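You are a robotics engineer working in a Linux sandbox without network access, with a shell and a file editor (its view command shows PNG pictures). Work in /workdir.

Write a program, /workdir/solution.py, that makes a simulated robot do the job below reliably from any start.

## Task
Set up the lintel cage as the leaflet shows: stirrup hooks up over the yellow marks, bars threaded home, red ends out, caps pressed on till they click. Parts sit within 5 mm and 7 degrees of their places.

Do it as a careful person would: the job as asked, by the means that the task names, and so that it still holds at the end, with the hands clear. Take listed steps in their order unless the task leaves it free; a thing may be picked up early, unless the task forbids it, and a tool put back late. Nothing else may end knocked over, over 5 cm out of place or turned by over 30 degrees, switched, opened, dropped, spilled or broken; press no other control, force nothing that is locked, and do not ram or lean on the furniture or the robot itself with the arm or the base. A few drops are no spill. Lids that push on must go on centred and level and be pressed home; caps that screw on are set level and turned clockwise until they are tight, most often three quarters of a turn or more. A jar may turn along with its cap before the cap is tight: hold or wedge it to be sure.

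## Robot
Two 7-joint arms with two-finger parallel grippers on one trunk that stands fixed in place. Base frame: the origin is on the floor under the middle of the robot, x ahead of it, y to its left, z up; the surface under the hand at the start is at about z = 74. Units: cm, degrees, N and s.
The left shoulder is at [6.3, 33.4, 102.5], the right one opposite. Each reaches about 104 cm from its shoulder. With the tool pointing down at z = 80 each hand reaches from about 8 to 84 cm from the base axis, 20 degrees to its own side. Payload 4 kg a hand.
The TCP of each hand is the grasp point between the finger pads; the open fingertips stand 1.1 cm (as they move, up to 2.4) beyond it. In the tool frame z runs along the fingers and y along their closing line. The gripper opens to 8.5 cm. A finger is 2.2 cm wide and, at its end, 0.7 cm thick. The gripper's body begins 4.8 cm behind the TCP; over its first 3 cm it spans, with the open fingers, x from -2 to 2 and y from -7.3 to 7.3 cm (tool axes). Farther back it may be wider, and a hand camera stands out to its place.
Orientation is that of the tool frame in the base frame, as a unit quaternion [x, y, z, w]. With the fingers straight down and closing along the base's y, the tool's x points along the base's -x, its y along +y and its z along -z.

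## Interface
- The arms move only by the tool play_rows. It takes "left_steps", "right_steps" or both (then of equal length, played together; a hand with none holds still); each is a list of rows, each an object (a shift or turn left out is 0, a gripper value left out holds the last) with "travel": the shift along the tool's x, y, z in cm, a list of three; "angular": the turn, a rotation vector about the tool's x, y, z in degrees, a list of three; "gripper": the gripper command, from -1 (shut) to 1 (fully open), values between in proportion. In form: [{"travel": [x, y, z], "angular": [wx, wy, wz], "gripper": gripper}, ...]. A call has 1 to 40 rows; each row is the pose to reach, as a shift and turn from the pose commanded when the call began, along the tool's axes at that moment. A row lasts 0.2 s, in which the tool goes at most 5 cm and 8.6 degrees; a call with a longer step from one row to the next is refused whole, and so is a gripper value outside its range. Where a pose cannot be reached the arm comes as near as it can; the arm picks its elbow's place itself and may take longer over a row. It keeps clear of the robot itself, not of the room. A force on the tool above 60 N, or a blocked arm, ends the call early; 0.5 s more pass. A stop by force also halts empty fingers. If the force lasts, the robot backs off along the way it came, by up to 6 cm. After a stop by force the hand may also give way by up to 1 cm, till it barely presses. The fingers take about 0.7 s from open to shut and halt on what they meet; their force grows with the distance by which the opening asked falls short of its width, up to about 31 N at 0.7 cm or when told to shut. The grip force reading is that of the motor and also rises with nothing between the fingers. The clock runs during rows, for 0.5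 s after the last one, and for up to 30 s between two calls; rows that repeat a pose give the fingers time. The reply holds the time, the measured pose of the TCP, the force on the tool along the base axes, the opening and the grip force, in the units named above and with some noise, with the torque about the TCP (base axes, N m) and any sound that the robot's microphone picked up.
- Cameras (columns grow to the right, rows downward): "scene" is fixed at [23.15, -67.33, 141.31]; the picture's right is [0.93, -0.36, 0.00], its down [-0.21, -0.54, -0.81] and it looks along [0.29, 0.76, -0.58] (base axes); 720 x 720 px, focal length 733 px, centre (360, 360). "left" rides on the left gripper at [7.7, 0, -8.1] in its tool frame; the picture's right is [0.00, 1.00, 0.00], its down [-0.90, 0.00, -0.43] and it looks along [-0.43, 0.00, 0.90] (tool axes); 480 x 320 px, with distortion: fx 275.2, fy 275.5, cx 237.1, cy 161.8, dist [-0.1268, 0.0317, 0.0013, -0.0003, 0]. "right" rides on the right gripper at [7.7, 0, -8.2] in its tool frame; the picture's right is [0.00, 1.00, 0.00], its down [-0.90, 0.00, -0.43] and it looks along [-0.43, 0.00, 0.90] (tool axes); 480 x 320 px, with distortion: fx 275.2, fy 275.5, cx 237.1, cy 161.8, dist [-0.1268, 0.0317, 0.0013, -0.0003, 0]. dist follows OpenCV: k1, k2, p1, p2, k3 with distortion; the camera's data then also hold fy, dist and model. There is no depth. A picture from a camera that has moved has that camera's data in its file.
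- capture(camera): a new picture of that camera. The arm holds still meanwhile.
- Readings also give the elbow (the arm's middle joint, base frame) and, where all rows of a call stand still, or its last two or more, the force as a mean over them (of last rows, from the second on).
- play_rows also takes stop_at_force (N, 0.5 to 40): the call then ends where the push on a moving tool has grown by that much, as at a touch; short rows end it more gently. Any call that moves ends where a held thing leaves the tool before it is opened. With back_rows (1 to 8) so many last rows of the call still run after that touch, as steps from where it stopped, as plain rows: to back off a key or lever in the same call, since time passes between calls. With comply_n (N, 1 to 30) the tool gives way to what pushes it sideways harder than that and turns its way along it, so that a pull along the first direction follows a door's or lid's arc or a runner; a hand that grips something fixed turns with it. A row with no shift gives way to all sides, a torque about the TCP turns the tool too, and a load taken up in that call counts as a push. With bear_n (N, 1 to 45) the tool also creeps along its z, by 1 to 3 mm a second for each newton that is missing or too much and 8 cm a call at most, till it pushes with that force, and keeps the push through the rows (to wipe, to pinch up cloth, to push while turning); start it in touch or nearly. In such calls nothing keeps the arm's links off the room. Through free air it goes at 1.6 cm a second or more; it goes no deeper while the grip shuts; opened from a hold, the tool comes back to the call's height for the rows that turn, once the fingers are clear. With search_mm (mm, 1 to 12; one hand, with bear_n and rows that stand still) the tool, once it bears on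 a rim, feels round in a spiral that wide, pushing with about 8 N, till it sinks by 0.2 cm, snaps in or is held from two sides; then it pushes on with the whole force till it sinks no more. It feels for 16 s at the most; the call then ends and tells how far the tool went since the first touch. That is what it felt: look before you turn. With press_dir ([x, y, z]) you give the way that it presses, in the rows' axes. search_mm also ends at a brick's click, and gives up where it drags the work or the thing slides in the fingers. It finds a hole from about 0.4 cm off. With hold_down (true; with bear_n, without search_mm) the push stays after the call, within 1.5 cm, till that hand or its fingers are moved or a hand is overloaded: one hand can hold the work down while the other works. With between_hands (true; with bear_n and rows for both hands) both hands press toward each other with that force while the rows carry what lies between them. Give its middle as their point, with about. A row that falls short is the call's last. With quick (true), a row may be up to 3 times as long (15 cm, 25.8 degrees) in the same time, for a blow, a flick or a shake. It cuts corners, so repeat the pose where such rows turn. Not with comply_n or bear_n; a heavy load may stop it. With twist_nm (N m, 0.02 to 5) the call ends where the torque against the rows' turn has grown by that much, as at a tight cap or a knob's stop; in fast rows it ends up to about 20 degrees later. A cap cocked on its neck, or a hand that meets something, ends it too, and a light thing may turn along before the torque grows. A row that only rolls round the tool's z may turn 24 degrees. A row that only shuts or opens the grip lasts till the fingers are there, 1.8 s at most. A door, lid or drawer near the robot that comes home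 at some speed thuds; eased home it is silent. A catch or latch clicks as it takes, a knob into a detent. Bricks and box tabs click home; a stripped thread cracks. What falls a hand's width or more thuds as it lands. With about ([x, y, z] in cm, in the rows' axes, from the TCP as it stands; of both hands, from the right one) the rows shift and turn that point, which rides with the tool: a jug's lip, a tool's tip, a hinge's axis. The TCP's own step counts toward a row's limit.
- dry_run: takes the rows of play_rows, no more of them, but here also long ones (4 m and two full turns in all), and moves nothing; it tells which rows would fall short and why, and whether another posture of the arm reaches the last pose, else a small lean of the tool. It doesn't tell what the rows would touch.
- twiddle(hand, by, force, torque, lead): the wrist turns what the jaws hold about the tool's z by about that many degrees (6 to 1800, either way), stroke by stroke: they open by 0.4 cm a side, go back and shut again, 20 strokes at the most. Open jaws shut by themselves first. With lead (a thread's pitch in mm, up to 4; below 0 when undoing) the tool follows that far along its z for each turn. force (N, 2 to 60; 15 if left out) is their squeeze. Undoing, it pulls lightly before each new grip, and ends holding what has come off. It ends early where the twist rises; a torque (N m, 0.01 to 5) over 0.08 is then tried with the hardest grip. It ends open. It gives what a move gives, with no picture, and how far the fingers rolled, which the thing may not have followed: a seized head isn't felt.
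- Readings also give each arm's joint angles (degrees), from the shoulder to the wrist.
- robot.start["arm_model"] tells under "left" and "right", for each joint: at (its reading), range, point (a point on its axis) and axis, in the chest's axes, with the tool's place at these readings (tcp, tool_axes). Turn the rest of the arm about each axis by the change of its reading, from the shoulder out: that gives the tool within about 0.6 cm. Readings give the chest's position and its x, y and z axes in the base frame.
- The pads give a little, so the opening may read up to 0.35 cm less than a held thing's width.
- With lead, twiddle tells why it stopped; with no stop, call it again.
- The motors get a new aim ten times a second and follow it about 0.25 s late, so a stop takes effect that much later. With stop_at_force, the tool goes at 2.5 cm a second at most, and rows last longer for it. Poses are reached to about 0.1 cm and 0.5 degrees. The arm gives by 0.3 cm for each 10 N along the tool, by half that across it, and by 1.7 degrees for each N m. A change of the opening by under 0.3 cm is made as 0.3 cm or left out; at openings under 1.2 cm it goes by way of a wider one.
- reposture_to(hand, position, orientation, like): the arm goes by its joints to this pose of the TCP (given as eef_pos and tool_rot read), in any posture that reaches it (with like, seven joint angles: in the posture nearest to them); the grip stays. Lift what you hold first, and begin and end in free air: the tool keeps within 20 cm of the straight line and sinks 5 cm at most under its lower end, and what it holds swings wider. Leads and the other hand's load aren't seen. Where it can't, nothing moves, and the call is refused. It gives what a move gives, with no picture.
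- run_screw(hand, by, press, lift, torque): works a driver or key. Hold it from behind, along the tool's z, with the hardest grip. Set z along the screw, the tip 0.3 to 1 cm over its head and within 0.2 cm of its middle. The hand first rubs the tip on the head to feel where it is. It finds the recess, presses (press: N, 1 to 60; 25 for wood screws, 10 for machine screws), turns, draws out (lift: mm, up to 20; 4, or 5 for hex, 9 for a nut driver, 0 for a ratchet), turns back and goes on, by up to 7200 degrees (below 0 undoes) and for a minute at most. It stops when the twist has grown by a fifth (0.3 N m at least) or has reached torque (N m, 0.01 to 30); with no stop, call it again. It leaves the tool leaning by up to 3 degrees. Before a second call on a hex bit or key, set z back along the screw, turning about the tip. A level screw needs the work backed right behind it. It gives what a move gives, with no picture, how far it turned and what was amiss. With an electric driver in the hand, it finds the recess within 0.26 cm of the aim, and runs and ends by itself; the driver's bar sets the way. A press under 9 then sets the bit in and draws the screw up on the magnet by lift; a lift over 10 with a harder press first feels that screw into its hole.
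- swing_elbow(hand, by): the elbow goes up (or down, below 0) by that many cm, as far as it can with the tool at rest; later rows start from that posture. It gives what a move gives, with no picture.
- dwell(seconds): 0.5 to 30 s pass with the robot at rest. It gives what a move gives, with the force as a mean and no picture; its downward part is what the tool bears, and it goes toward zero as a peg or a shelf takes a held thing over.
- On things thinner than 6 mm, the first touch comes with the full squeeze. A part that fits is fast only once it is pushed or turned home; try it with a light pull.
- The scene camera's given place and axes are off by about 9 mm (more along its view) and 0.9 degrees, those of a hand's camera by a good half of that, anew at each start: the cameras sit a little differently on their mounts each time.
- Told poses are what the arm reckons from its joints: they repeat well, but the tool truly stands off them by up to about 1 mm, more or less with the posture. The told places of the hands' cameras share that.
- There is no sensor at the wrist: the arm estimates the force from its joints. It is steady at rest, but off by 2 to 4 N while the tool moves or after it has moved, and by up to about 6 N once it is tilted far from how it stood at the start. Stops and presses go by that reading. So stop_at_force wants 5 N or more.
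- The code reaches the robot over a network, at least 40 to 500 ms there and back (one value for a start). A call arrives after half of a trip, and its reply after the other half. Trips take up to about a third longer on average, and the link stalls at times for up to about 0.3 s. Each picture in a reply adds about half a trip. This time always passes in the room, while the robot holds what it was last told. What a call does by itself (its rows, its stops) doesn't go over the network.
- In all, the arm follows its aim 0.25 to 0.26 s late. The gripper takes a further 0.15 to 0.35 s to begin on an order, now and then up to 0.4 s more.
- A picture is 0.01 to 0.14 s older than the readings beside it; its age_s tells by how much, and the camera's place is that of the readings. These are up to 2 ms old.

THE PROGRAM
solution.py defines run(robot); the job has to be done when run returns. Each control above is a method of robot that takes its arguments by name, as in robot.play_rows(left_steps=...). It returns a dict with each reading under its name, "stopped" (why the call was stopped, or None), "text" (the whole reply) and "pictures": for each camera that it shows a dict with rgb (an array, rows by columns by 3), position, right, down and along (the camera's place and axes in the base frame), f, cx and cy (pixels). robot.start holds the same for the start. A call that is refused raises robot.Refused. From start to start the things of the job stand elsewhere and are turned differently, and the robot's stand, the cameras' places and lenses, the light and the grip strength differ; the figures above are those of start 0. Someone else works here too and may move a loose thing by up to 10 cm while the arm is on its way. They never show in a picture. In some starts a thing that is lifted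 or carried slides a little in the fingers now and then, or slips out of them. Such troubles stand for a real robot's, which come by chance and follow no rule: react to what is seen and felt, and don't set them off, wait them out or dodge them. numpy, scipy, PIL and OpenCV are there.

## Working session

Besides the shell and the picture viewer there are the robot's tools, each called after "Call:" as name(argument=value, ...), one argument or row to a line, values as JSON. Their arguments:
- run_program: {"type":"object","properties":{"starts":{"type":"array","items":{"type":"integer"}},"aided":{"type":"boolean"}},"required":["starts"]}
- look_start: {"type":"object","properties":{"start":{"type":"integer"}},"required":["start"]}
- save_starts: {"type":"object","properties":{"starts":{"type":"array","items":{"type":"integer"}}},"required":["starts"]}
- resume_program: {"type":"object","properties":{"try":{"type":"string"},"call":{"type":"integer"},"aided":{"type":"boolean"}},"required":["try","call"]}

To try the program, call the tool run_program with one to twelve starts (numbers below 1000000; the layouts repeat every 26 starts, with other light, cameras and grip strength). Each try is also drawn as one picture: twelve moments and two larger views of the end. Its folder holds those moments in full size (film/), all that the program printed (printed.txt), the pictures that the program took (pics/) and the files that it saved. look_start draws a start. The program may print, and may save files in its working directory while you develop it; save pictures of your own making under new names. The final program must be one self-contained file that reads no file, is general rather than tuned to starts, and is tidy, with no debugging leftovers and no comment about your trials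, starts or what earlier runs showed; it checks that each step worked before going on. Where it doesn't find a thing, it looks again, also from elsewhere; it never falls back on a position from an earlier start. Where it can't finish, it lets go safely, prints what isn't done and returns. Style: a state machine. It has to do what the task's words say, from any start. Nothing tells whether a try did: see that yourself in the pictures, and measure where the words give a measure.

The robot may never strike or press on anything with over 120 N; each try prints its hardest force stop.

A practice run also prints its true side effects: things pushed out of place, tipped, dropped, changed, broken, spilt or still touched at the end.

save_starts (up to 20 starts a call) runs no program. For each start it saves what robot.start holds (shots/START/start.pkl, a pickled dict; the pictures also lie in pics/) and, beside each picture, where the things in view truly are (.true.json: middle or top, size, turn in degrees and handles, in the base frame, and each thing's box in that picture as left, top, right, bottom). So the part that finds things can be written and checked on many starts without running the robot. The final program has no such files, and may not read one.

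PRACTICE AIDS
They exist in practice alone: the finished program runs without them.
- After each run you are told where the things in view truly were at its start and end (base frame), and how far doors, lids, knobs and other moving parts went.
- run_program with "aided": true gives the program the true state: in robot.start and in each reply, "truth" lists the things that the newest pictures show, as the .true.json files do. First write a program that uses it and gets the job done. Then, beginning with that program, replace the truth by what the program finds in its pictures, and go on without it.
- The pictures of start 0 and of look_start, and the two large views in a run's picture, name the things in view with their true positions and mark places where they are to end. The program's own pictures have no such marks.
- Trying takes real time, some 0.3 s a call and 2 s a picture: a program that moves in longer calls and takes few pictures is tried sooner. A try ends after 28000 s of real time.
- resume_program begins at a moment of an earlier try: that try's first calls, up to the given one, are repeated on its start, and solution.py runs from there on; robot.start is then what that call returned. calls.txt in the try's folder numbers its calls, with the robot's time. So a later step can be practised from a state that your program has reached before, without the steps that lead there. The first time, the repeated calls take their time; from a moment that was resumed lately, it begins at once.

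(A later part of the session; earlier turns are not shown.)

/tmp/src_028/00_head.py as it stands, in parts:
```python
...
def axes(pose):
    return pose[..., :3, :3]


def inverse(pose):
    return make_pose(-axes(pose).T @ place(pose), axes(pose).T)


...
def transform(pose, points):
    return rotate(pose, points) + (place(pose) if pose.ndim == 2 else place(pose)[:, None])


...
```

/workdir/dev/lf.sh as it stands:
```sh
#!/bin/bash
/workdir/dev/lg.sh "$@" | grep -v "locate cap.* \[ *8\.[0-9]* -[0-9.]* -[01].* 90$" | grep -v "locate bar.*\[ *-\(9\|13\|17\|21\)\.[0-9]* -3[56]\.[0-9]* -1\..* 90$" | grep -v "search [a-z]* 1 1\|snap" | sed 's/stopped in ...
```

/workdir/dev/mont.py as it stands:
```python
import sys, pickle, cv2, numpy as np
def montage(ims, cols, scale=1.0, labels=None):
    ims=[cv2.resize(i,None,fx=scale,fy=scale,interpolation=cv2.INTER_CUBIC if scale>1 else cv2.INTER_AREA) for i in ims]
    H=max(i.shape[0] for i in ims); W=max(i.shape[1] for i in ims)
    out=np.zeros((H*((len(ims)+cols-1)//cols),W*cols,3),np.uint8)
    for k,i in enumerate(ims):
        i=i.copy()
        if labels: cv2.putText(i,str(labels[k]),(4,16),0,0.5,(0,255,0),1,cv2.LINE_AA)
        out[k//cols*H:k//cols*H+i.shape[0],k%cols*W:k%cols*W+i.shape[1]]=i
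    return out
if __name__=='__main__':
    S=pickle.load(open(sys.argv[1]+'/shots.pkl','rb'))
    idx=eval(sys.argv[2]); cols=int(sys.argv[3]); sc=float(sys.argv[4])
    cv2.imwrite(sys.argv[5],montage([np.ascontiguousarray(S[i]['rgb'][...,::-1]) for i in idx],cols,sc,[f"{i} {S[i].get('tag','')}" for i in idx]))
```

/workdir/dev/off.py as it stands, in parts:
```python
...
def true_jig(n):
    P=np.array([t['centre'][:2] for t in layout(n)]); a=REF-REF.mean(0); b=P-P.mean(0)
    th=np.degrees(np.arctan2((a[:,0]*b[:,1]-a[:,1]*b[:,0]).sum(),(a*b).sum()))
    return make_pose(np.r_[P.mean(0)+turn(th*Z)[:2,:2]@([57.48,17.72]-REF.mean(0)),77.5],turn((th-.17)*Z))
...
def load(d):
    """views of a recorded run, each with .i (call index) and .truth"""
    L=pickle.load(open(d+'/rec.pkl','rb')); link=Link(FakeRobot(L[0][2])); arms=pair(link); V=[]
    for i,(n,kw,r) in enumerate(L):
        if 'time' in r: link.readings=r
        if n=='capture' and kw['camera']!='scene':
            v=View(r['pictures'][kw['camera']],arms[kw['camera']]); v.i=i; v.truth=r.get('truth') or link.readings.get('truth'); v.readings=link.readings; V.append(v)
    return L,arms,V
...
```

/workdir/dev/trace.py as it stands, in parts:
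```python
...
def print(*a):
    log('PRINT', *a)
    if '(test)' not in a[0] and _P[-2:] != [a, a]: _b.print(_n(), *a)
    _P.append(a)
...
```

```bash
cd /workdir && cat src/60_job.py
```

```text
# ------------------------------------------------------------------------------ the job

class Seat:
    """Where one part belongs, and the part that sits there once the step is done.

    The sag is the angle by which a bar droops before the end plate bears its tip.
    """

    def __init__(self, name, kind, pose, sag=0.0):
        self.name, self.kind, self.pose, self.sag = name, kind, pose, sag
        self.part = None
        self.tries = 0

    def along(self, distance):
        return shifted(self.pose, distance * self.pose[:3, 1])

    def slanted(self, distance, pitch, yaw):
        """A bar's pose on its way in, swung about its bearing in the entry plate."""
        pitch += np.interp(distance, (-4.5, -3.0), (0.0, self.sag))
        return swung(self.along(distance), self.along(Bar.HALF - HOME_Y - PLATE_Y), (pitch, 0, yaw))

    def offset(self, pose):
        return transform(inverse(self.pose), place(pose))

    def holds(self, pose):
        distance, angle = gap(self.pose, self.kind.plain(pose))
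        return distance < (0.6 if self.kind is Bar else 0.4) and angle < 5

    def entered_by(self, pose):
        """Whether a bar at a pose has its tip in this seat's hole, or a cap is on its bar."""
        if self.kind is Bar:
            hole = transform(inverse(pose), place(self.along(Bar.HALF + ENTRY_Y + 0.8 - HOME_Y)))
            return np.hypot(hole[0], hole[2]) < 1 and hole[1] < Bar.HALF
        return self.kind is Cap and np.linalg.norm(self.offset(pose)) < 1.5

    def goal_from(self, pose):
        """How far one grip has to take a part that is at a pose; a bar needs two."""
        if self.kind is not Bar:
            return self.pose
        return self.along(np.clip(self.offset(pose)[1] + 4, -14, 0) if self.entered_by(pose) else -14)


class Job:
    """The state machine. Each state is a method that returns the next one."""

    PATIENCE = 30
    TRIES_PER_SEAT = 10
    TRIES_PER_GRIP = 3
    # In the jig's frame: where a camera goes relative to what it looks at, where idle hands wait,
    # and where the bench is bare.
    ALL_ROUND = [(-14, -18, 26), (10, -17, 27), (0, 0, 33), (10, 17, 27), (-14, 18, 26), (-21, 2, 25),
                 (-3, -20, 26), (-3, 20, 26), (-9, 0, 30)]
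    WATCH_FROM = {Stirrup: [(-14, -28, 17), (-22, -24, 22), (-4, -32, 24), (-30, -14, 26)],
                  Bar: [(-26, 6, 19), (-20, 20, 24), (-10, 30, 28), (-28, 0, 28)],
                  Cap: [(-22, 6, 11), (-26, 6, 19), (-20, 20, 24), (-10, 30, 28), (-28, 0, 28)]}
    PARKING = {"left": (-16, 32, 32), "right": (-16, -50, 32)}
    BARE_SPOTS = {"left": [(-8, 27), (-2, 27), (-14, 27)], "right": [(0, -34), (0, -44)]}
    # How near to the entry plate the TCP may come, as y in the jig's frame.
    PUSH_LIMIT = -20.7
    # The pitches and yaws at which a bar is tried if it snags, and the forces for pressing a cap.
    SLANTS = [(0, 0), (1.5, 0), (-1.5, 0), (3, 0), (1, 1), (1, -1), (4.5, 0)]
    CAP_FORCES = (16, 23, 30, 36, 42)

    def __init__(self, robot):
        self.link = Link(robot)
        self.left, self.right = Arm(self.link, "left"), Arm(self.link, "right")
        self.left.other, self.right.other = self.right, self.left
        self.bench = Bench()
        self.jig = None
        self.seats = []
        self.holders = {Stirrup: [], Bar: [], Cap: []}
        self.arm = self.left
        self.seat = self.part = self.access = self.trouble_spot = self.failed_state = None
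        self.mishaps = 0

    def run(self):
        state, setbacks = self.find_jig, 0
        while state and setbacks < self.PATIENCE:
            try:
                state = state()
            except Setback as setback:
                print(f"{state.__name__}: {setback}")
                self.failed_state, state, setbacks = state, self.recover, setbacks + 1
        self.finish()

    # Helpers

    def set_jig(self, jig):
        """Starts the bench anew, with the jig, the spine of the bars' rack and the leaflet's stand."""
        self.jig, self.bench = jig, Bench()
        self.bench.add_fixture(boxes_at(jig, JIG_BOXES))
        self.bench.add_fixture(boxes_at(jig, [((-16.8, -47, -BED_HEIGHT), (-14.2, -25, 0.6 - BED_HEIGHT))]))
        stand = nudged(jig, (13, 0, -BED_HEIGHT, 0, 35, 0))
        self.bench.add_fixture(boxes_at(stand, [((0, -46, 0), (0.5, 18, 33))]), 1.5)

    def look(self, arm, target, offsets, most=None):
        return self.bench.look(arm, target, rotate(self.jig, offsets), most)

    def park(self, arm):
        """Takes a hand out of the way, if need be first sideways away from the other arm."""
        yaw, outward = (180, Y) if arm is self.left else (90, -Y)
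        goal = make_pose(transform(self.jig, self.PARKING[arm.side]), tool_axes(yaw))
        try:
            self.bench.travel(arm, goal)
        except NoWay:
            self.bench.travel(arm, shifted(arm.aim, 12 * outward))
            self.bench.travel(arm, goal)

    def go(self, tool):
        """Takes the working hand to a pose; the other hand makes way if it has to."""
        try:
            self.bench.travel(self.arm, tool)
        except NoWay:
            self.park(self.arm.other)
            self.bench.travel(self.arm, tool)

    def loose_parts(self, kind):
        seated = [seat.part for seat in self.seats]
        return [part for part in self.bench.parts if type(part) is kind and part not in seated]

    def bare_spots(self):
        return transform(self.jig, [(x, y, -BED_HEIGHT) for x, y in self.BARE_SPOTS[self.arm.side]])

    def resting_places(self, part):
        """Where a part can be laid down for a new grip: on a vacant holder, a cap also on its side."""
        poses, others = self.holders[type(part)], self.bench.part_points(part)
        if type(part) is Stirrup:
            poses = poses + [nudged(pose, (0, 0, 0, 0, 0, 180)) for pose in poses]
        if type(part) is Cap:
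            poses = poses + [make_pose(spot + 1.9 * Z, turn(yaw * Z))
                             for spot in self.bare_spots() for yaw in (0, -90, 90)]
        return [pose for pose in poses if clearance([boxes_at(pose, part.BOXES)], others, floor=0.0) > 0.4]

    def way_to_take(self, part, last_resort):
        """An access that takes a part straight to the seat, else to a resting place, else just up."""
        seat, pick = self.seat, partial(self.bench.pick, self.arm, part)
        firm, goals = [grasp for grasp in part.grasps() if grasp.firm], [seat.goal_from(part.pose)]
        if seat.kind is Bar and seat.entered_by(part.pose):
            return pick(Bar.END_GRASPS, [seat.pose]) or pick(part.grasps(), goals)
        access = pick(firm, goals)
        if not access and (last_resort or not part.stored(part.pose)):
            goals = self.resting_places(part) + (goals if seat.kind is Stirrup else [])
            access = pick(part.grasps(), goals)
        return pick(part.grasps()) if last_resort and not access else access

    def way_to_put(self, goals):
        return self.bench.put(self.arm, self.part, self.arm.grasp, goals, self.bench.obstacles(self.part))

    def check_grip(self):
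        if not self.arm.holding:
            raise Setback(f"the {self.part.NAME} is not in the fingers")

    def measure_load(self, target):
        """Finds out with both cameras how the part sits in the fingers, in which it may have slid."""
        arm, kind = self.arm, self.seat.kind
        views = self.look(arm.other, target, self.WATCH_FROM[kind], 1) + [arm.look()]
        self.check_grip()
        rod, spread, fits = arm.pose @ arm.grasp.rod, (0.1, 1, 1, 15, 2 if arm.grasp.firm else 15, 2), []
        for slip in kind.SLIPS:
            pose, share = fit(kind, swung(arm.load_pose, rod, slip), views, self.bench.solids(), spread, pivot=rod)
            fits.append((share - np.linalg.norm(slip) / 300, share, pose))
            if fits[-1][0] > 0.7:
                break
        _, share, pose = max(fits, key=lambda result: result[0])
        if share < kind.LEAST_SHARE:
            raise Setback(f"the {kind.NAME} does not show where the fingers should hold it")
        arm.grasp = arm.grasp._replace(tool=inverse(pose) @ arm.pose)

    def bring_to(self, pose, target):
        """Carries the part to a pose, and corrects for the way it then sits in the fingers."""
        self.go(self.arm.tool_for(pose))
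        for _ in range(3):
            self.measure_load(target)
            settled = np.less(gap(self.arm.load_pose, pose), (0.6, 3)).all()
            if not (settled or self.way_to_put([self.access.pose])):
                raise Setback(f"the {self.part.NAME} has shifted too far in the fingers")
            self.go(self.arm.tool_for(pose))
            if settled:
                break

    def lower_to(self, pose, height):
        """Lowers the part from a height above a pose till it rests there."""
        arm, above = self.arm, shifted(pose, height * Z)
        self.bring_to(above, place(above) - 2 * Z)
        arm.follow([arm.tool_for(pose)], 0.5, guard=10)
        self.check_grip()
        if gap(arm.load_pose, pose)[0] > 0.5:
            arm.move([arm.tool_for(above)], 1.5)
            raise Setback(f"the {self.part.NAME} does not go all the way down")

    def let_go(self, opening):
        arm = self.arm
        self.part.pose, arm.load = self.part.plain(arm.load_pose), None
        arm.open_to(opening)
        arm.move([drawn_back(arm.aim)], 2.0)

    def lose_track(self, pose):
        """Marks the part as one that has to be looked for, beginning near a pose."""
        self.trouble_spot, self.part.pose = place(pose), None

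    def locate(self, part, views, spread=(1, 1, 1, 20, 20, 20)):
        """Updates the pose of a part that should be about where it was. False if it does not show."""
        pose, share = fit(type(part), part.pose, views, self.bench.solids(part), spread)
        if share > part.LEAST_SHARE:
            part.pose = part.settled(pose)
        return share > part.LEAST_SHARE

    def take_stock(self, kind, views, centre):
        """Checks the known parts of a kind that are in view, and searches for the missing ones."""
        def gone(part):
            in_view = part.pose is not None and sum(view.project(place(part.pose))[1] for view in views) >= 3
            return in_view and not self.locate(part, views)

        for part in filter(gone, self.loose_parts(kind)):
            part.pose = None
        for seat in self.seats:
            if seat.kind is kind is Stirrup and seat.part and (gone(seat.part) or not seat.holds(seat.part.pose)):
                seat.part.pose = seat.part = None
        lost = [part for part in self.loose_parts(kind) if part.pose is None]
        known = [part.pose for part in self.bench.parts if type(part) is kind and part.pose is not None]
        found = search(kind, len(lost), views, centre, self.bench.solids(), known)
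        for part, pose in zip(lost, found):
            part.pose = pose
        for part in lost[:len(found)]:
            self.locate(part, views)
            if self.seat is None and kind.stored(part.pose):
                self.holders[kind].append(kind.on_holder(part.pose))
                self.bench.add_fixture(boxes_at(self.holders[kind][-1], kind.HOLDER))

    # States

    def find_jig(self):
        """Looks for the jig, first from where the hands are and then from elsewhere."""
        def overviews():
            yield self.left.look()
            yield self.right.look()
            for arm, y in ((self.left, 25), (self.left, 50), (self.right, -10), (self.right, -35)):
                yield from self.bench.look(arm, np.array([62, y, BENCH_Z]), [(-20, 0, 46)])

        for view in overviews():
            clearness, jig = spot_jig(view)
            if clearness > 0.3:
                self.set_jig(calibrate(jig, [view])[0])
                return self.measure_jig
        raise Setback("the jig does not show")

    def measure_jig(self):
        """Calibrates both cameras on the jig, reads its marks and lays out the steps of the job."""
        views = []
        for arm, sights in ((self.left, ((-9, (-22, -6, 19)), (-9, (6, 14, 24)), (0, (-14, 18, 24)),
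                                         (9, (-22, 0, 16)), (9, (-6, -18, 19)), (9, (8, -12, 22)))),
                            (self.right, ((8, (-14, -22, 22)), (6, (0, -26, 24)), (-6, (-24, -4, 19)),
                                          (-8, (0, -10, 24)), (-16, (-14, -20, 18)), (-16, (2, -22, 17))))):
            self.park(arm.other)
            for y, offset in sights:
                views += self.look(arm, transform(self.jig, (0, y, 4)), [offset])
        jig, shares = calibrate(self.jig, views)
        for arm in (self.left, self.right):
            if sum(share > 0.6 for view, share in zip(views, shares) if view.arm is arm) < 3:
                raise Setback(f"the jig does not match the {arm.side} hand's pictures")
        sides = marked_sides(jig, views)
        self.set_jig(jig)
        for slot in reversed(range(len(SLOT_Y))):
            pose = make_pose((0, SLOT_Y[slot], 5.5), turn(90 * (1 + sides[slot]) * Z))
            self.seats.append(Seat(f"stirrup {slot + 1}", Stirrup, jig @ pose))
        for row, z, sag in zip(("lower", "upper"), HOLE_Z, (0.0, 1.4)):
            for kind, y in ((Bar, HOME_Y - Bar.HALF), (Cap, HOME_Y - 2 * Bar.HALF + 0.5)):
                self.seats += [Seat(f"{row} {side} {kind.NAME}", kind, jig @ make_pose((x, y, z)), sag)
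                               for side, x in zip(("far", "near"), HOLE_X)]
        self.bench.parts = [seat.kind() for seat in self.seats]
        return self.survey

    def survey(self):
        """Looks all round for the parts whose place is not known."""
        for arm, kinds, spots in (
                (self.right, (Bar, Cap), [(-6, -38), (2, -24), (2, -54), (-16, -18), (8, -8), (-18, -56)]),
                (self.left, (Stirrup,), [(-16, 3), (-2, 0), (-12, -14), (-12, 20), (9, 8), (9, -14)])):
            centres = [transform(self.jig, (x, y, 0)) for x, y in spots]
            if arm is self.arm and self.trouble_spot is not None:
                centres.insert(0, np.r_[(centres[0] + 2 * self.trouble_spot)[:2] / 3, self.jig[2, 3]])
            for centre in centres:
                if all(part.pose is not None for kind in kinds for part in self.loose_parts(kind)):
                    break
                self.park(arm.other)
                views = self.look(arm, centre, np.multiply(self.ALL_ROUND, 1.2 if Bar in kinds else 1.0), 6)
                for kind in kinds:
                    self.take_stock(kind, views, centre)
        self.trouble_spot = None
        return self.choose

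    def choose(self):
        """Takes the next step of the leaflet, a part for it, and a way to take hold of that part."""
        self.seat = seat = next((seat for seat in self.seats if seat.part is None), None)
        if seat is None or seat.tries >= self.TRIES_PER_SEAT:
            return None
        if seat.tries == 0:
            self.link.clicked = False
        seat.tries += 1
        self.arm, self.part = self.left if seat.kind is Stirrup else self.right, None
        parts = [part for part in self.loose_parts(seat.kind) if part.pose is not None]
        parts.sort(key=lambda part: (not seat.holds(part.pose), not seat.entered_by(part.pose), part.stored(part.pose),
                                     -place(part.pose) @ rotate(self.jig, part.TAKEN_FROM)))
        if not parts:
            raise Setback(f"no {seat.kind.NAME} shows")
        if seat.holds(parts[0].pose) and (seat.kind is not Cap or self.link.clicked):
            seat.part = parts[0]
            return self.choose
        for last_resort, part in itertools.product((False, True), parts):
            access = self.way_to_take(part, last_resort)
            if access:
                self.part, self.access = part, access
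                return self.pick
        for part in parts:
            part.pose = None
        self.bench.failed_tools.clear()
        raise Setback(f"there is no way to take hold of a {seat.kind.NAME}")

    def pick(self):
        """Goes to the part, makes sure that it is still there, and takes hold of it."""
        arm, part, access = self.arm, self.part, self.access
        tool_in_part = inverse(part.pose) @ access.tool
        self.go(drawn_back(access.tool))
        if not self.locate(part, [arm.look()], (0.4, 0.4, 0.2, 2, 2, 2)):
            raise Setback(f"the {part.NAME} is no longer where it was")
        tool = part.pose @ tool_in_part
        arm.open_to(access.opening)
        arm.follow([drawn_back(tool, 4.0), tool], 0.5, guard=10)
        if gap(arm.pose, tool)[0] > 0.5:
            raise Setback(f"something is in the way of the {part.NAME}")
        arm.open_to(0.0)
        if abs(arm.opening - access.grasp.width) > 0.3:
            raise Setback(f"the fingers did not close on the {part.NAME} as they should")
        arm.load, arm.grasp, part.pose, self.mishaps = part, access.grasp, None, 0
        free = arm.grasp.firm and any(gap(arm.load_pose, holder)[0] < 1 for holder in self.holders[type(part)])
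        return self.deliver if free or self.seat.entered_by(arm.load_pose) else self.lift

    def lift(self):
        """Lifts a part that has strayed from its holder, and looks how it has settled in the fingers."""
        arm, start = self.arm, self.arm.aim
        if not arm.follow(self.bench.way_out(arm), 0.5, guard=12):
            arm.follow([start], 0.5, guard=20)
            self.let_go(self.access.opening)
            raise Setback(f"the {self.part.NAME} is caught on something")
        self.measure_load(place(arm.load_pose))
        return self.deliver

    def deliver(self):
        """Decides where the part can go with the grip that the hand has on it."""
        arm, seat = self.arm, self.seat
        fitting = {Stirrup: self.seat_stirrup, Bar: self.thread_bar, Cap: self.press_cap}[seat.kind]
        if seat.entered_by(arm.load_pose):
            return fitting if self.mishaps < self.TRIES_PER_GRIP else self.withdraw
        choices = []
        if self.mishaps < self.TRIES_PER_GRIP and (arm.grasp.firm or seat.kind is Stirrup):
            choices.append((fitting, [seat.goal_from(arm.load_pose)]))
        if self.mishaps < self.TRIES_PER_GRIP + 2:
            choices.append((self.lay_down, self.resting_places(self.part)))
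        for state, goals in choices:
            access = self.way_to_put(goals)
            if access:
                self.access = access
                return state
        return self.set_down

    def seat_stirrup(self):
        """Lowers the stirrup between its posts."""
        self.lower_to(self.seat.pose, POST_HEIGHT + 1.5)
        self.let_go(self.access.opening)
        return self.verify

    def thread_bar(self):
        """Pushes the bar in as far as this grip allows, and wiggles it where it snags."""
        arm, seat = self.arm, self.seat
        if not seat.entered_by(arm.load_pose):
            ready = seat.along(ENTRY_Y - 1.8 - HOME_Y)
            self.bring_to(ready, transform(ready, (Bar.HALF - 2) * Y))
        elif self.mishaps:
            self.measure_load(transform(arm.load_pose, (Bar.HALF - 6) * Y))
        overshoot = transform(inverse(self.jig), place(arm.tool_for(seat.pose)))[1] - self.PUSH_LIMIT
        depth = -overshoot if overshoot > 1 else 0.0
        for slant in self.SLANTS:
            way = np.arange(depth or 2.0, seat.offset(arm.load_pose)[1], -0.5)[::-1]
            arm.follow([arm.tool_for(seat.slanted(distance, *slant)) for distance in way], 0.6, guard=12)
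            self.check_grip()
            reached = seat.offset(arm.load_pose)[1]
            if reached > depth - 0.9:
                arm.follow([arm.tool_for(seat.along(reached + 0.2))], 0.5)
                self.let_go(self.access.opening)
                return self.choose if depth else self.verify
            entered = seat.entered_by(arm.load_pose)
            arm.follow([arm.tool_for(seat.along(reached - 2.0))], 0.5)
            if not entered:
                break
        raise Setback("the bar has run against something")

    def press_cap(self):
        """Slides the cap onto the bar's end and presses harder and harder till it clicks."""
        arm, seat, onward = self.arm, self.seat, self.seat.pose[:3, 1]
        if not seat.entered_by(arm.load_pose):
            distance = min(4.0, gap(arm.load_pose, seat.pose)[0])
            self.bring_to(seat.along(-distance), place(seat.along(-2.0)))
        arm.follow([arm.tool_for(seat.pose)], 0.3, guard=10)
        self.check_grip()
        if not seat.entered_by(arm.load_pose):
            arm.press(onward, 10, search_mm=5)
        if not seat.entered_by(arm.load_pose):
            arm.move([arm.tool_for(seat.along(-3.2))], 1.0)
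            raise Setback("the cap does not slide onto the bar")
        for force in self.CAP_FORCES:
            if not self.link.clicked:
                self.check_grip()
                arm.press(onward, force, comply_n=3)
        arm.press(onward, 3, comply_n=3)
        self.let_go(self.access.opening)
        if not self.link.clicked:
            raise Setback("the cap has not clicked")
        return self.verify

    def verify(self):
        """Looks whether the part sits in its place now that the hand is off it."""
        views = [self.arm.look(), self.arm.other.look()]
        if not (self.locate(self.part, views, (0.4, 0.4, 0.4, 5, 5, 5)) and self.seat.holds(self.part.pose)):
            raise Setback(f"the {self.seat.name} does not sit in its place")
        self.seat.part = self.part
        return self.choose

    def withdraw(self):
        """Draws out a bar that would not stay in its hole alone, or else lets go of the part where it is."""
        arm, seat = self.arm, self.seat
        if seat.offset(arm.load_pose)[1] < Bar.HALF - HOME_Y + ENTRY_Y:
            arm.move([arm.tool_for(seat.along(ENTRY_Y - 2.5 - HOME_Y))], 1.0)
            return self.deliver
        self.let_go(self.access.opening)
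        self.lose_track(self.part.pose)
        return self.survey

    def lay_down(self):
        """Puts the part in a resting place, from where it can be taken with a better grip."""
        self.lower_to(self.access.pose, 4.5)
        self.let_go(self.access.opening)
        self.lose_track(self.part.pose)
        return self.survey

    def set_down(self):
        """Lowers the part onto a bare spot of the bench; if there is no way to one, where it is."""
        arm = self.arm
        if self.mishaps < self.TRIES_PER_GRIP + 4:
            self.go(self.bench.over_spot(arm, self.bare_spots()))
        room = lowest(boxes_at(arm.aim, hand_boxes(arm.opening))) - BENCH_Z
        arm.follow([shifted(arm.aim, -room * Z)], 0.4, guard=8)
        self.let_go(arm.grasp.width + 2)
        self.lose_track(self.part.pose)
        return self.survey

    def recover(self):
        """Goes on with what is still in the hand; else backs off and takes stock."""
        arm, part = self.arm, self.part
        if not self.seats:
            return self.find_jig
        if part is None or part.pose is None and not arm.load:
            return self.survey
        if self.failed_state in (self.pick, self.lift):
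            self.bench.failed_tools.append(self.access.tool)
        if arm.holding:
            self.mishaps += 1
            return self.deliver
        self.lose_track(arm.load_pose if arm.load else part.pose)
        arm.load = None
        if arm.opening < self.access.opening - 0.3:
            arm.open_to(self.access.opening)
        arm.follow([drawn_back(arm.aim)], 2.0)
        return self.survey

    def finish(self):
        """Sets down what is still held, takes the hands away and tells what is not done."""
        arm = self.arm
        with suppress(Setback):
            if arm.holding and self.seat.entered_by(arm.load_pose):
                self.withdraw()
            if arm.holding:
                self.set_down()
        with suppress(Setback):
            if arm.load:
                self.let_go(self.access.opening)
        for hand in (arm, arm.other) if self.jig is not None else ():
            with suppress(Setback):
                self.park(hand)
        for hand in (arm, arm.other):
            with suppress(Setback):
                self.bench.travel(hand, hand.home)
        undone = [seat.name for seat in self.seats if seat.part is None] if self.seats else ["the whole cage"]
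        print("Not done: " + ", ".join(undone) if undone else "The cage is set up.")


def run(robot):
    Job(robot).run()
```

```bash
cd /workdir && cat src/00_head.py src/10_arm.py
```

```text
"""Sets up a lintel cage in its jig: five stirrups, four bars and four caps.

The left hand sets the stirrups; the right hand threads the bars and presses the caps on.
Whichever hand is free watches the other one with its camera. Things are found by fitting
their outlines to several pictures at once, after both hand cameras have been calibrated on
the jig. The class Job at the end is the state machine.

Units are cm, degrees and N. A pose is a 4 x 4 matrix in the robot's base frame.
"""
import itertools
from collections import namedtuple
from contextlib import suppress
from functools import cache, cached_property, partial

import cv2
import numpy as np
from scipy.ndimage import gaussian_filter1d
from scipy.spatial import cKDTree
from scipy.spatial.distance import cdist
from scipy.spatial.transform import Rotation

# The jig, in its own frame: the origin lies in the middle of its bed, x runs across it,
# y along it from the entry plate to the end plate, and z up.
BENCH_Z = 74.0
BED_HEIGHT = 3.5
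SLOT_Y = (-11.0, -5.5, 0.0, 5.5, 11.0)
POST_HEIGHT = 5.0
HOLE_X = (3.125, -3.125)
HOLE_Z = (1.3, 9.57)
ENTRY_Y = -17.39
PLATE_Y = 15.0
HOME_Y = 16.9
JIG_BOXES = (
    [((-7.0, -17.8, -BED_HEIGHT), (7.0, 17.8, 0.0)),
     ((-5.3, ENTRY_Y, 0.0), (5.3, -PLATE_Y, 12.0)),
     ((-5.3, PLATE_Y, 0.0), (5.3, 17.3, 12.0))]
    + [((x - 0.75, y - 0.8, 0.0), (x + 0.75, y + 0.8, POST_HEIGHT))
       for x in (-4.45, 4.45) for y in SLOT_Y])

FULL_OPENING = 8.5
PAD_HALF = 1.1
CAMERA_IN_TOOL = np.array([[0.0, -0.9028, -0.43, 7.7],
                           [1.0, 0.0, 0.0, 0.0],
                           [0.0, -0.43, 0.9028, -8.1],
                           [0.0, 0.0, 0.0, 1.0]])
X, Y, Z = np.eye(3)
RANDOM = np.random.default_rng(0)


class Setback(Exception):
    """A step did not work out; the job looks at the bench again and goes on from there."""


class NoWay(Setback):
    """A hand cannot get to a pose."""


# ----------------------------------------------------------------------------- geometry

def unit(vectors):
    vectors = np.asarray(vectors)
    return vectors / (np.linalg.norm(vectors, axis=-1, keepdims=True) + 1e-9)


def turn(rotation_vector):
    return Rotation.from_rotvec(rotation_vector, degrees=True).as_matrix()


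def turn_vector(rotation):
    return Rotation.from_matrix(rotation).as_rotvec(degrees=True)


def make_pose(position=(0.0, 0.0, 0.0), rotation=np.eye(3)):
    """One pose, or a stack of them."""
    position, rotation = np.asarray(position), np.asarray(rotation)
    pose = np.zeros(np.broadcast_shapes(position.shape[:-1], rotation.shape[:-2]) + (4, 4))
    pose[..., :3, :3], pose[..., :3, 3], pose[..., 3, 3] = rotation, position, 1.0
    return pose


def place(pose):
    return pose[..., :3, 3]


def axes(pose):
    return pose[..., :3, :3]


def inverse(pose):
    return make_pose(-axes(pose).T @ place(pose), axes(pose).T)


def rotate(pose, vectors):
    return np.asarray(vectors, float) @ np.swapaxes(axes(pose), -1, -2)


def transform(pose, points):
    return rotate(pose, points) + (place(pose) if pose.ndim == 2 else place(pose)[:, None])


def shifted(pose, shift):
    return make_pose(place(pose) + shift, axes(pose))


def nudged(pose, change):
    """The pose shifted along its own axes by change[:3] and turned about them by change[3:]."""
    change = np.asarray(change, float)
    return pose @ make_pose(change[..., :3], turn(change[..., 3:]))


def squared(pose):
    """The pose without the rounding errors that have built up in its axes."""
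    return make_pose(place(pose), turn(turn_vector(axes(pose))))


def gap(first, second):
    """The distance and the angle between two poses."""
    return (np.linalg.norm(place(first) - place(second)),
            np.linalg.norm(turn_vector(axes(first).T @ axes(second))))


def tool_axes(yaw, lean=0.0):
    """Fingers down with the camera looking along yaw; a lean swings the fingers that way too."""
    return turn(yaw * Z) @ turn((180.0 - lean) * Y)


def between(start, end, step, angle_step=7.5):
    """Evenly spaced poses after start, up to and including end."""
    distance, angle = gap(start, end)
    count = int(max(1, np.ceil(distance / step), np.ceil(angle / angle_step)))
    share = np.arange(1, count + 1)[:, None] / count
    change = inverse(start) @ end
    return list(nudged(start, share * np.r_[place(change), turn_vector(axes(change))]))


def path(waypoints, step, angle_step=7.5):
    """Poses on the straight lines from the first waypoint through all the others."""
    return [pose for start, end in zip(waypoints, waypoints[1:]) if max(gap(start, end)) > 0.005
            for pose in between(start, end, step, angle_step)]


def swung(pose, pivot, angles):
    """The pose turned about the axes of a pivot."""
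    return nudged(pivot, (0, 0, 0, *angles)) @ inverse(pivot) @ pose


def boxes_at(pose, boxes):
    """Boxes given by two corners in the frame of a pose, as (frame, lows, highs)."""
    corners = np.array(boxes, float)
    return pose, corners.min(axis=1), corners.max(axis=1)


def fingertip(opening):
    """How far the fingertips stand beyond the TCP."""
    return np.sqrt(5.7 ** 2 - (opening / 2 - 0.55) ** 2) - 3.3


def finger_boxes(opening):
    tip, half = fingertip(opening), opening / 2
    return [((-wide, side * (half + inner), tip - back), (wide, side * (half + outer), tip - front))
            for side in (-1, 1)
            for wide, inner, outer, front, back in ((1.1, 0.0, 0.75, 0.0, 2.0),
                                                    (1.1, 0.0, 1.4, 2.0, 3.8),
                                                    (1.5, 0.1, 2.7, 3.7, 5.8),
                                                    (1.9, 0.8, 4.2, 4.8, 7.5))]


def hand_boxes(opening):
    """The fingers, the gripper's body, the wrist and the cameras, in the tool's frame."""
    return finger_boxes(opening) + [((-2.0, -7.3, -9.0), (2.0, 7.3, -4.8)),
                                    ((-4.6, -4.6, -36.0), (4.6, 4.6, -8.0)),
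                                    ((4.0, -2.4, -13.0), (10.5, 2.4, -6.8)),
                                    ((4.0, -4.7, -19.5), (9.0, 4.7, -13.5)),
                                    ((-7.0, -2.2, -14.5), (-4.0, 2.2, -9.5))]


# --------------------------------------------------------------------------------- arms

class Kinematics:
    """One arm's joints, for choosing postures that stay clear of their limits."""

    SWIVEL = 2
    SWIVELS = (0, -20, 20, -40, 40, -60, 60, -75, 75)
    HAND_LENGTH = 31.0

    def __init__(self, start, side):
        model = start["arm_model"][side]
        chest = make_pose(start["chest position"], np.array(start["chest axes"]).T)
        self.zero = np.array(model["at"], float)
        self.limits = np.array(model["range"], float)
        self.points = transform(chest, model["point"])
        self.axes = unit(rotate(chest, model["axis"]))
        self.tool = chest @ make_pose(model["tcp"], np.array(model["tool_axes"]).T)
        self.skews = np.cross(np.eye(3), self.axes[:, None])
        self.shoulder = self.points[1]
        self.span = np.linalg.norm(self.points[[3, 5]] - self.points[[1, 3]], axis=1).sum()

    def forward(self, joints):
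        """The tool's pose, and each joint's point and axis."""
        angles = np.radians(joints - self.zero)[:, None, None]
        turns = (np.eye(3) + np.sin(angles) * self.skews
                 + (1 - np.cos(angles)) * self.skews @ self.skews)
        rotation, shift = np.eye(3), np.zeros(3)
        points, directions = np.empty((7, 3)), np.empty((7, 3))
        for k in range(7):
            points[k], directions[k] = rotation @ self.points[k] + shift, rotation @ self.axes[k]
            rotation = rotation @ turns[k]
            shift = points[k] - rotation @ self.points[k]
        return make_pose(shift, rotation) @ self.tool, points, directions

    def links(self, joints):
        """Points along the middle of the arm, from the shoulder to the gripper."""
        points = self.forward(joints)[1]
        return np.linspace(points[[1, 3, 5]], points[[3, 5, 6]], 10).reshape(-1, 3)

    def solve(self, goal, joints):
        """The joints next to the given ones that reach the goal with the same swivel, or None."""
        joints = np.array(joints, float)
        for _ in range(25):
            pose, points, directions = self.forward(joints)
            error = np.r_[place(goal) - place(pose),
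                          30 * np.radians(turn_vector(axes(goal) @ axes(pose).T))]
            if np.abs(error).max() < 0.05:
                return joints
            jacobian = np.c_[np.cross(directions, place(pose) - points), 30 * directions].T
            jacobian[:, self.SWIVEL] = 0.0
            step = np.degrees(jacobian.T @ np.linalg.solve(jacobian @ jacobian.T + np.eye(6), error))
            joints += step * min(1.0, 25 / np.abs(step).max())
        return None

    def strain(self, joints):
        """How awkward a posture is; infinite if it cannot be taken."""
        if joints is None:
            return np.inf
        margins = np.minimum(joints - self.limits[:, 0], self.limits[:, 1] - joints)
        margins = np.r_[margins, abs(joints[5]) + 5]
        if margins.min() < 10:
            return np.inf
        return (joints[self.SWIVEL] / 60) ** 2 + (np.maximum(0, 35 - margins) ** 2).sum() / 150

    def posture(self, goal):
        """The easiest elbow-up posture for a pose, or None."""
        wrist = place(goal) - self.HAND_LENGTH * goal[:3, 2] - self.shoulder
        if np.linalg.norm(wrist) > self.span or wrist[2] + self.shoulder[2] < BENCH_Z + 15:
            return None
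        bearing = np.degrees(np.arctan2(wrist[1], wrist[0])) * self.axes[0, 2]
        best = None
        for swivel in self.SWIVELS:
            if (swivel / 60) ** 2 >= self.strain(best):
                break
            seed = np.array([bearing + swivel / 2, 35, swivel, 80, 0, 65, 0], float)
            pose, _, directions = self.forward(seed)
            seed[6] = turn_vector(axes(goal) @ axes(pose).T) @ directions[6]
            joints = self.solve(goal, seed)
            if joints is not None:
                best = min(best, (joints + 180) % 360 - 180, key=self.strain)
        return best

    def track(self, joints, waypoints):
        """The posture after following the waypoints, or None if that runs into a limit."""
        for pose in path(waypoints, 6.0, 15.0):
            joints = self.solve(pose, joints)
            if joints is None or min((joints - self.limits[:, 0]).min(),
                                     (self.limits[:, 1] - joints).min()) < 6:
                return None
        return joints


class Link:
    """The robot, its newest readings and whether it has heard a click."""

    def __init__(self, robot):
        self.robot = robot
        self.readings = robot.start
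        self.clicked = False

    def call(self, control, **arguments):
        try:
            reply = getattr(self.robot, control)(**arguments)
        except self.robot.Refused as refusal:
            raise NoWay(f"the robot refused {control}: {refusal}") from None
        if "time" in reply:
            self.readings = reply
        self.clicked |= any(sound in str(reply.get("heard")) for sound in ("snap", "click"))
        return reply


class Arm:
    """Moves one hand through poses, and keeps track of the pose that is commanded."""

    def __init__(self, link, side):
        self.link, self.side = link, side
        self.kinematics = Kinematics(link.robot.start, side)
        self.aim = self.home = self.pose
        self.mount = np.zeros(6)
        self.tint = np.zeros(3)
        self.other = None
        self.load = self.grasp = None

    def reading(self, name):
        return np.array(self.link.readings[f"{self.side}_{name}"], float)

    @property
    def pose(self):
        rotation = Rotation.from_quat(self.reading("tool_rot")).as_matrix()
        return make_pose(self.reading("eef_pos"), rotation)

    @property
    def joints(self):
        return self.reading("joint angles")

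    @property
    def opening(self):
        return float(self.reading("width"))

    @property
    def force(self):
        return self.reading("wrist_force")

    @property
    def holding(self):
        return self.load is not None and self.opening > 0.6 * self.grasp.width

    @property
    def load_pose(self):
        return self.pose @ inverse(self.grasp.tool)

    def tool_for(self, load_pose):
        """The tool's pose that puts the held part at a pose."""
        return load_pose @ self.grasp.tool

    def solids(self, pose):
        """The hand and what it holds, with the tool at a pose."""
        solids = [boxes_at(pose, hand_boxes(self.opening))]
        if self.load:
            solids.append(boxes_at(pose @ inverse(self.grasp.tool), self.load.BOXES))
        return solids

    def elbow_room(self, joints):
        """How far the arm is from the other arm in a posture, from middle to middle."""
        return cdist(self.kinematics.links(joints), self.other.kinematics.links(self.other.joints)).min()

    def play(self, rows, **options):
        return self.link.call("play_rows", **{f"{self.side}_steps": rows}, **options)

    def next_rows(self, poses):
        """As many of the poses as fit into one call, as rows."""
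        rows, previous = [], np.zeros(3)
        for pose in poses[:40]:
            change = inverse(self.aim) @ pose
            angular = turn_vector(axes(change))
            if rows and np.linalg.norm(angular - previous) > 8.5:
                break
            rows.append({"travel": place(change).tolist(), "angular": angular.tolist()})
            previous = angular
        return rows

    def follow(self, waypoints, step=3.5, guard=None):
        """Goes straight from one waypoint to the next. False if a push of guard N ended that."""
        poses = path([self.aim] + waypoints, step)
        options = {} if guard is None else {"stop_at_force": guard}
        while poses:
            rows = self.next_rows(poses)
            heading = unit(place(poses[len(rows) - 1]) - place(self.aim))
            reply = self.play(rows, **options)
            stopped = reply["stopped"]
            if stopped:
                if "row's line" in stopped:
                    row = min([self.aim] + poses, key=lambda pose: gap(pose, self.pose)[0])
                    self.aim = shifted(row, (place(self.pose) - place(row)) @ heading * heading)
                else:
                    self.aim = self.pose
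                if guard is not None and "as was asked" in stopped:
                    return False
                raise Setback(stopped.split(";")[0])
            if "out of reach" in reply["text"]:
                self.aim = self.pose
                raise NoWay(f"out of the {self.side} arm's reach")
            self.aim, poses = poses[len(rows) - 1], poses[len(rows):]
        return True

    def move(self, waypoints, step=3.5):
        """Follows waypoints through free air and makes sure that the hand has arrived."""
        goal = waypoints[-1]
        for allowed in (0.15, 0.25, 0.4):
            self.follow(waypoints, step)
            distance, angle = gap(self.pose, goal)
            if distance < allowed and angle < 4 * allowed:
                return
            self.link.call("dwell", seconds=0.5)
            self.aim, waypoints, step = self.pose, [goal], 1.0
            if distance > 3 or np.linalg.norm(self.force) > 15:
                break
        raise Setback(f"the {self.side} hand fell short by {distance:.1f} cm")

    def reposture(self, goal, joints):
        stopped = self.link.call(
            "reposture_to", hand=self.side, position=place(goal).tolist(),
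            orientation=Rotation.from_matrix(axes(goal)).as_quat().tolist(),
            like=joints.tolist())["stopped"]
        self.aim = self.pose if stopped else goal
        if stopped:
            raise Setback(stopped.split(";")[0])

    def press(self, direction, force, **options):
        """Lets the tool creep in a direction till it pushes with a force."""
        self.play([{}] * 8, bear_n=force, press_dir=(direction @ axes(self.aim)).tolist(), **options)
        self.aim = self.pose

    def open_to(self, opening):
        self.play([{"gripper": float(np.clip(2 * opening / FULL_OPENING - 1, -1, 1))}])

    def look(self):
        return View(self.link.call("capture", camera=self.side)["pictures"][self.side], self)
```

```bash
cd /workdir && cat dev/drop.py dev/cfg.py dev/lg.sh dev/calls.py; wc -l runs/028_*/log.txt
```

```text
# ---- development: lets parts fall, to practise the recovery ----
_DROP = dict(rng=None, left=None, done=set())
_ROWS = {'stirrup': 26, 'bar': 70, 'cap': 22}
_play = Arm.play
def _dropping(s, rows, **o):
    job, D = _J[0], _DROP
    if D['rng'] is None: D['rng'] = np.random.default_rng(int(np.asarray(s.link.robot.start['pictures']['left']['rgb']).sum()) + SEED)
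    if not (s.load and 'travel' in rows[0] and s.load.NAME in DROP_KINDS and job.seat.name not in D['done']): return _play(s, rows, **o)
    if D['left'] is None: D['left'] = int(D['rng'].integers(1, _ROWS[s.load.NAME] if D['rng'].random() < .4 else 20))
    if D['left'] > len(rows):
        D['left'] -= len(rows); return _play(s, rows, **o)
    k = D['left']; rows = [dict(r) for r in rows[:k + 2]]; rows[max(0, k - 2)]['gripper'] = 2 * (s.grasp.width + 0.8) / 8.5 - 1
    _play(s, rows, **o); r = _play(s, [{'gripper': -1}]); D['done'].add(job.seat.name); D['left'] = None
    log('DROPPED', s.load.NAME, _inJ(s.load_pose))
    return dict(r, stopped='the held thing left the tool (test)')
Arm.play = _dropping
_choose = Job.choose
def choose(s):
    seat = next((seat for seat in s.seats if seat.part is None), None)
    if DROP_KINDS == ('stirrup',) and seat and seat.kind is not Stirrup: return None
    return _choose(s)
Job.choose = choose

DROP_KINDS = ('stirrup',); SEED = 1
#!/bin/bash
# lg.sh run_dir from to : the notable lines of a trace log
awk -v a=${2:-0} -v b=${3:-99999} '$1>=a && $1<=b' /workdir/runs/$1/log.txt | grep -v "locate stirrup.*err.* [0-2]$" | grep -v "== recover\|== survey\|== verify\|(test)\|search [a-z]* 0 0\|plan [0-9]* 1 .*None" | sed 's/array//g; s/moved \[[^]]*\]//; s/  */ /g; s/ t [0-9.]* cpu [0-9]*//' | cut -c1-170
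exec(open('/workdir/dev/off.py').read())
L=pickle.load(open(sys.argv[1]+'/rec.pkl','rb')); a,b=(int(sys.argv[2]),int(sys.argv[3])) if len(sys.argv)>2 else (0,9999)
n0=int(sys.argv[1].rstrip('/').split('start')[1]); j=true_jig(n0)
for i,(n,kw,r) in enumerate(L):
    if not a<=i<b: continue
    h=kw.get('hand') or kw.get('camera') or ('left' if 'left_steps' in kw else 'right')
    if 'time' not in r: print(i,n,h,r.get('refused','')); continue
    st=kw.get(h+'_steps',[])
    print(i,r['time'],n[:6],h[0],len(st),'G' if 'stop_at_force' in kw else '',transform(inverse(j),r[h+'_eef_pos']),'w',r[h+'_width'],'F',np.round(r[h+'_wrist_force']),np.round(r[h+'_joint angles']).astype(int),(r.get('stopped') or '')[:50],r.get('heard',''))
   382 runs/028_start0/log.txt
   213 runs/028_start14/log.txt
   280 runs/028_start15/log.txt
   206 runs/028_start16/log.txt
   465 runs/028_start20/log.txt
   131 runs/028_start4/log.txt
   431 runs/028_start8/log.txt
   233 runs/028_start9/log.txt
  2341 total
```

```bash
cd /workdir && dev/lf.sh 028_start16 0 9999 | head -90
```

```text
0 == find_jig None
1 spot 0.86
1 cal [60.38 23.62 77.5 ] [ 0. -0. -2.46] [0.91] [-0.01 -0.22 0.48 0.45 0.05 0.03] [0. 0. 0. 0. 0. 0.]
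1 == measure_jig None
36 cal [61.57 22.76 77.56] [-0.01 -0. -2.82] [0.92 0.99 0.9 0.9 0.99 0.99 0.96 0.95 0.95 0.92 0.98 1. ] [-0.68 0.79 0.95 0.37 -0.17 0.25] [ 
50 search bar 4 4 views 6
50 search cap 4 4 views 6
64 search stirrup 5 5 views 6
64 == pick stirrup 5
69 == seat_stirrup stirrup 5
72 DROPPED stirrup [-0.02 11.01 12. 0.24 -0.22 0.06]
89 locate stirrup [0.85] [ -3.89 1.66 0.46 -46.77 94.07 -91.24] err [-0.04 0.01 0.02] 90
89 plan 7610 3 cpu 8.1 None
89 == pick stirrup 5
95 == seat_stirrup stirrup 5
100 load [0.78] 1 change [ 0.04 -0.01 0.02 0.41 0.14 0.64] err [ 0. -0.07 -0.02] 1
102 let go [ 0.01 11.03 5.45 -0.15 -0.09 0.12] F [0.48 0.42 0.8 ] err [ 0.02 -0.12 0.01] 0
106 plan 7610 5 cpu 8.2 None
106 == pick stirrup 4
114 == seat_stirrup stirrup 4
116 ! thud F [1. 0.7 1. ]
117 DROPPED stirrup [-9.61 7.11 11.81 1.15 -0.89 87.1 ]
132 locate stirrup [0.77] [ -3.87 1.62 0.46 -47.07 93.8 -91.42] err [-0.01 -0.03 0.01] 90
132 locate stirrup [0.79] [-10.01 16.14 -1.34 -25.48 113.19 108.66] err [ 0.07 -0.03 -0.09] 91
132 plan 7610 7 cpu 6.2 [3.38 1.19 2.8 ] [0.76 1.53 6.68] [ 0.29 -0.76 -0.59]
132 == pick stirrup 4
134 locate stirrup [0.94] [-10. 16.09 -1.25 -25.34 112.85 109.66] err [ 0.08 -0.08 0. ] 91
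137 == lift stirrup 4
138 ! stopped in row 5 (left hand): the force on the tool changed None F [-1. 0.9 -2.2]
139 let go [-10.29 16.02 -1.23 -24.53 111.95 109.56] F [-0.3 2.09 4.6 ] err [ 0.09 -0.13 0.02] 90
143 PRINT lift: the stirrup is caught on something
160 locate stirrup [0.81] [ -3.9 1.63 0.52 -46.71 93.78 -90.75] err [-0.04 -0.02 0.07] 90
160 locate stirrup [0.82] [-10.33 16.12 -1.42 -25.52 112.79 109.95] err [ 0.04 -0.03 -0.07] 90
160 plan 7610 7 cpu 5.4 [3.38 1.11 2.8 ] [0.76 1.53 6.68] [ 0.29 -0.74 -0.6 ]
160 == pick stirrup 4
164 locate stirrup [0.85] [-10.37 16.15 -1.37 -24.65 112.48 111.49] err [ 0.01 -0. -0.02] 90
167 == lift stirrup 4
168 ! stopped in row 5 (left hand): the force on the tool changed None F [-4.9 0.9 -3.2]
169 let go [-10.33 16.16 -1.33 -24.55 112.66 111.52] F [-2.48 -0.52 1.6 ] err [0.04 0.01 0.02] 90
171 PRINT lift: the stirrup is caught on something
187 locate stirrup [0.84] [ -3.86 1.63 0.47 -47.18 93.93 -91.19] err [-0. -0.02 0.03] 90
187 locate stirrup [0.8] [-10.34 16.1 -1.45 -25.29 112.64 110.13] err [ 0.03 -0.05 -0.1 ] 90
187 plan 7610 7 cpu 7.2 [3.46 0.88 2.8 ] [0.16 1.44 6.57] [-0.1 -0.65 -0.76]
187 == pick stirrup 4
191 locate stirrup [0.89] [-10.36 16.14 -1.33 -26.68 112.24 110.87] err [ 0.02 -0. 0.02] 90
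194 == lift stirrup 4
195 ! stopped in row 5 (left hand): the force on the tool changed None F [-2.4 1.7 -1.4]
196 let go [-10.36 16.09 -1.32 -26.53 112.26 111.01] F [0.61 1.83 2.3 ] err [ 0.02 -0.05 0.03] 90
198 PRINT lift: the stirrup is caught on something
215 locate stirrup [0.81] [ -3.88 1.62 0.49 -46.56 93.91 -91.08] err [-0.03 -0.03 0.05] 90
215 locate stirrup [0.82] [-10.39 16.07 -1.41 -26.16 113.07 109.79] err [ 0.09 -0.08 -0.05] 90
215 plan 7610 7 cpu 8.0 [3.46 0.9 2.8 ] [0.16 1.44 6.57] [-0.1 -0.65 -0.75]
215 == pick stirrup 4
219 locate stirrup [0.76] [-10.52 16.04 -1.42 -25.98 112.51 110.85] err [-0.04 -0.11 -0.07] 90
222 == lift stirrup 4
223 ! stopped in row 5 (left hand): the force on the tool changed None F [-2.7 2.1 -2.2]
224 let go [-10.54 16.01 -1.41 -25.9 112.78 110.84] F [-0.36 -0.72 3.4 ] err [-0.07 -0.04 -0.06] 90
226 PRINT lift: the stirrup is caught on something
240 locate stirrup [0.78] [ -3.88 1.64 0.48 -46.78 93.9 -91.13] err [-0.02 -0.01 0.03] 90
240 locate stirrup [0.81] [-10.38 15.99 -1.43 -25.44 113.31 109.89] err [-0. -0.06 -0.08] 90
240 plan 7610 7 cpu 9.1 [3.38 1.2 2.8 ] [0.76 1.53 6.68] [ 0.29 -0.75 -0.6 ]
240 == pick stirrup 4
242 locate stirrup [0.87] [-10.33 15.94 -1.37 -25.89 112.91 110.93] err [ 0.04 -0.11 -0.02] 90
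245 == lift stirrup 4
246 ! stopped in row 5 (left hand): the force on the tool changed None F [-2.9 1.8 -2.7]
247 let go [-10.41 15.93 -1.22 -25.93 113.02 110.77] F [-1.34 0.73 2.4 ] err [ 0.06 -0.11 0.04] 89
249 PRINT lift: the stirrup is caught on something
264 locate stirrup [0.77] [ -3.89 1.64 0.5 -47.17 94.05 -90.56] err [-0.03 -0.02 0.05] 90
264 locate stirrup [0.8] [-10.41 16. -1.41 -26.72 112.97 110.26] err [ 0.06 -0.05 -0.05] 90
264 plan 7610 7 cpu 9.3 [3.38 1.13 2.8 ] [0.76 1.53 6.68] [ 0.31 -0.74 -0.6 ]
264 == pick stirrup 4
267 locate stirrup [0.8] [-10.42 16.01 -1.36 -26.07 112.96 111.91] err [ 0.05 -0.03 -0.01] 90
270 == lift stirrup 4
271 ! stopped in row 5 (left hand): the force on the tool changed None F [-3.7 0.8 0.2]
272 let go [-10.46 15.97 -1.22 -25.96 113.06 111.87] F [-0.55 0.97 3.9 ] err [0.01 0.02 0.04] 90
276 PRINT lift: the stirrup is caught on something
290 locate stirrup [0.79] [ -3.87 1.62 0.46 -47.37 93.97 -90.95] err [-0.01 -0.04 0.01] 90
290 locate stirrup [0.81] [-10.45 15.88 -1.41 -26.57 114.02 110.72] err [ 0.02 -0.07 -0.06] 91
290 plan 7610 7 cpu 9.0 [3.46 0.91 2.8 ] [0.16 1.44 6.57] [-0.1 -0.66 -0.75]
290 == pick stirrup 4
292 locate stirrup [0.9] [-10.43 15.88 -1.26 -27.81 113.25 111.72] err [ 0.04 -0.06 0.09] 91
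295 == lift stirrup 4
296 ! stopped in row 5 (left hand): the force on the tool changed None F [-3.4 1.2 -2.5]
297 let go [-10.44 15.91 -1.22 -27.87 113.2 111.37] F [-1.82 0.41 0.8 ] err [ 0.03 -0.04 0.13] 90
299 PRINT lift: the stirrup is caught on something
316 locate stirrup [0.82] [ -3.89 1.63 0.48 -47.1 93.63 -91. ] err [-0.03 -0.03 0.04] 90
316 locate stirrup [0.81] [-10.42 15.87 -1.4 -25.92 115.07 110.68] err [ 0.05 -0.08 -0.04] 91
316 plan 7610 7 cpu 9.2 [3.46 0.93 2.8 ] [0.16 1.44 6.57] [-0.11 -0.66 -0.74]
316 == pick stirrup 4
320 locate stirrup [0.79] [-10.53 15.85 -1.31 -25.99 114.9 111.3 ] err [-0.06 -0.09 0.05] 91
```

```bash
cd /workdir && cat > dev/q4.py <<'EOF'
exec(open('/workdir/dev/off.py').read())
L=pickle.load(open(sys.argv[1]+'/rec.pkl','rb'))
n0=int(sys.argv[1].rstrip('/').split('start')[1]); j=true_jig(n0)
for i in map(int,sys.argv[2:]):
    n,kw,r=L[i]; prev=[x for x in L[:i] if 'time' in x[2]][-1][2]
    R=Rotation.from_quat(prev['left_tool_rot']).as_matrix()
    print(i,n,{k:v for k,v in kw.items() if k!='left_steps'}, 'from', transform(inverse(j),prev['left_eef_pos']), 'F0', prev['left_wrist_force'])
    st=kw.get('left_steps',[])
    for k in (0,4,9,10,len(st)-1):
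        if k<len(st) and 'travel' in st[k]: print('  row',k,np.round(axes(j).T@R@st[k]['travel'],2))
    print('  to',transform(inverse(j),r['left_eef_pos']), r['stopped'], r['left_wrist_force'])
EOF
python dev/calls.py runs/028_start16 132 141; python dev/q4.py runs/028_start16 137 167 194
```

```text
132 capture left 
133 330.6 play_r l 10  [-12.54  26.64   2.39] w 8.51 F [-1.  0.  3.] [-52  59  -5  87 -44  72 -85]  
134 capture left 
135 333.0 play_r l 1  [-12.54  26.6    2.47] w 2.85 F [-1.  1.  3.] [-52  59  -5  87 -44  72 -85]  
136 335.9 play_r l 11 G [-10.94  22.89  -0.26] w 2.85 F [-2.  2.  4.] [-49  61  -7  91 -47  64 -83]  
137 337.5 play_r l 1  [-10.95  22.89  -0.29] w 0.65 F [-2.  1.  3.] [-49  61  -7  91 -47  64 -83]  
138 339.8 play_r l 18 G [-11.23  22.83   0.85] w 0.65 F [-1.  1. -2.] [-49  59  -7  92 -46  65 -83] stopped in row 5 (left hand): the force on the too 
139 341.2 play_r l 3 G [-11.25  22.81  -0.24] w 0.65 F [-0.  2.  5.] [-49  60  -7  91 -47  64 -83]  
140 342.6 play_r l 1  [-11.26  22.82  -0.31] w 2.77 F [-2.  2.  5.] [-49  60  -7  91 -47  64 -83]  
137 play_rows {} from [-10.94  22.89  -0.26] F0 [-2.2, 1.7, 4.5]
  to [-10.95  22.89  -0.29] None [-1.6, 0.9, 2.9]
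167 play_rows {} from [-11.44  22.92  -0.27] F0 [-1.2, 2.1, 5.1]
  to [-11.45  22.89  -0.3 ] None [-1.1, 1.4, 3.6]
194 play_rows {} from [-10.97  22.75  -0.13] F0 [-0.9, 0.9, 3.6]
  to [-10.98  22.76  -0.14] None [-0.7, 0.9, 3.5]
```

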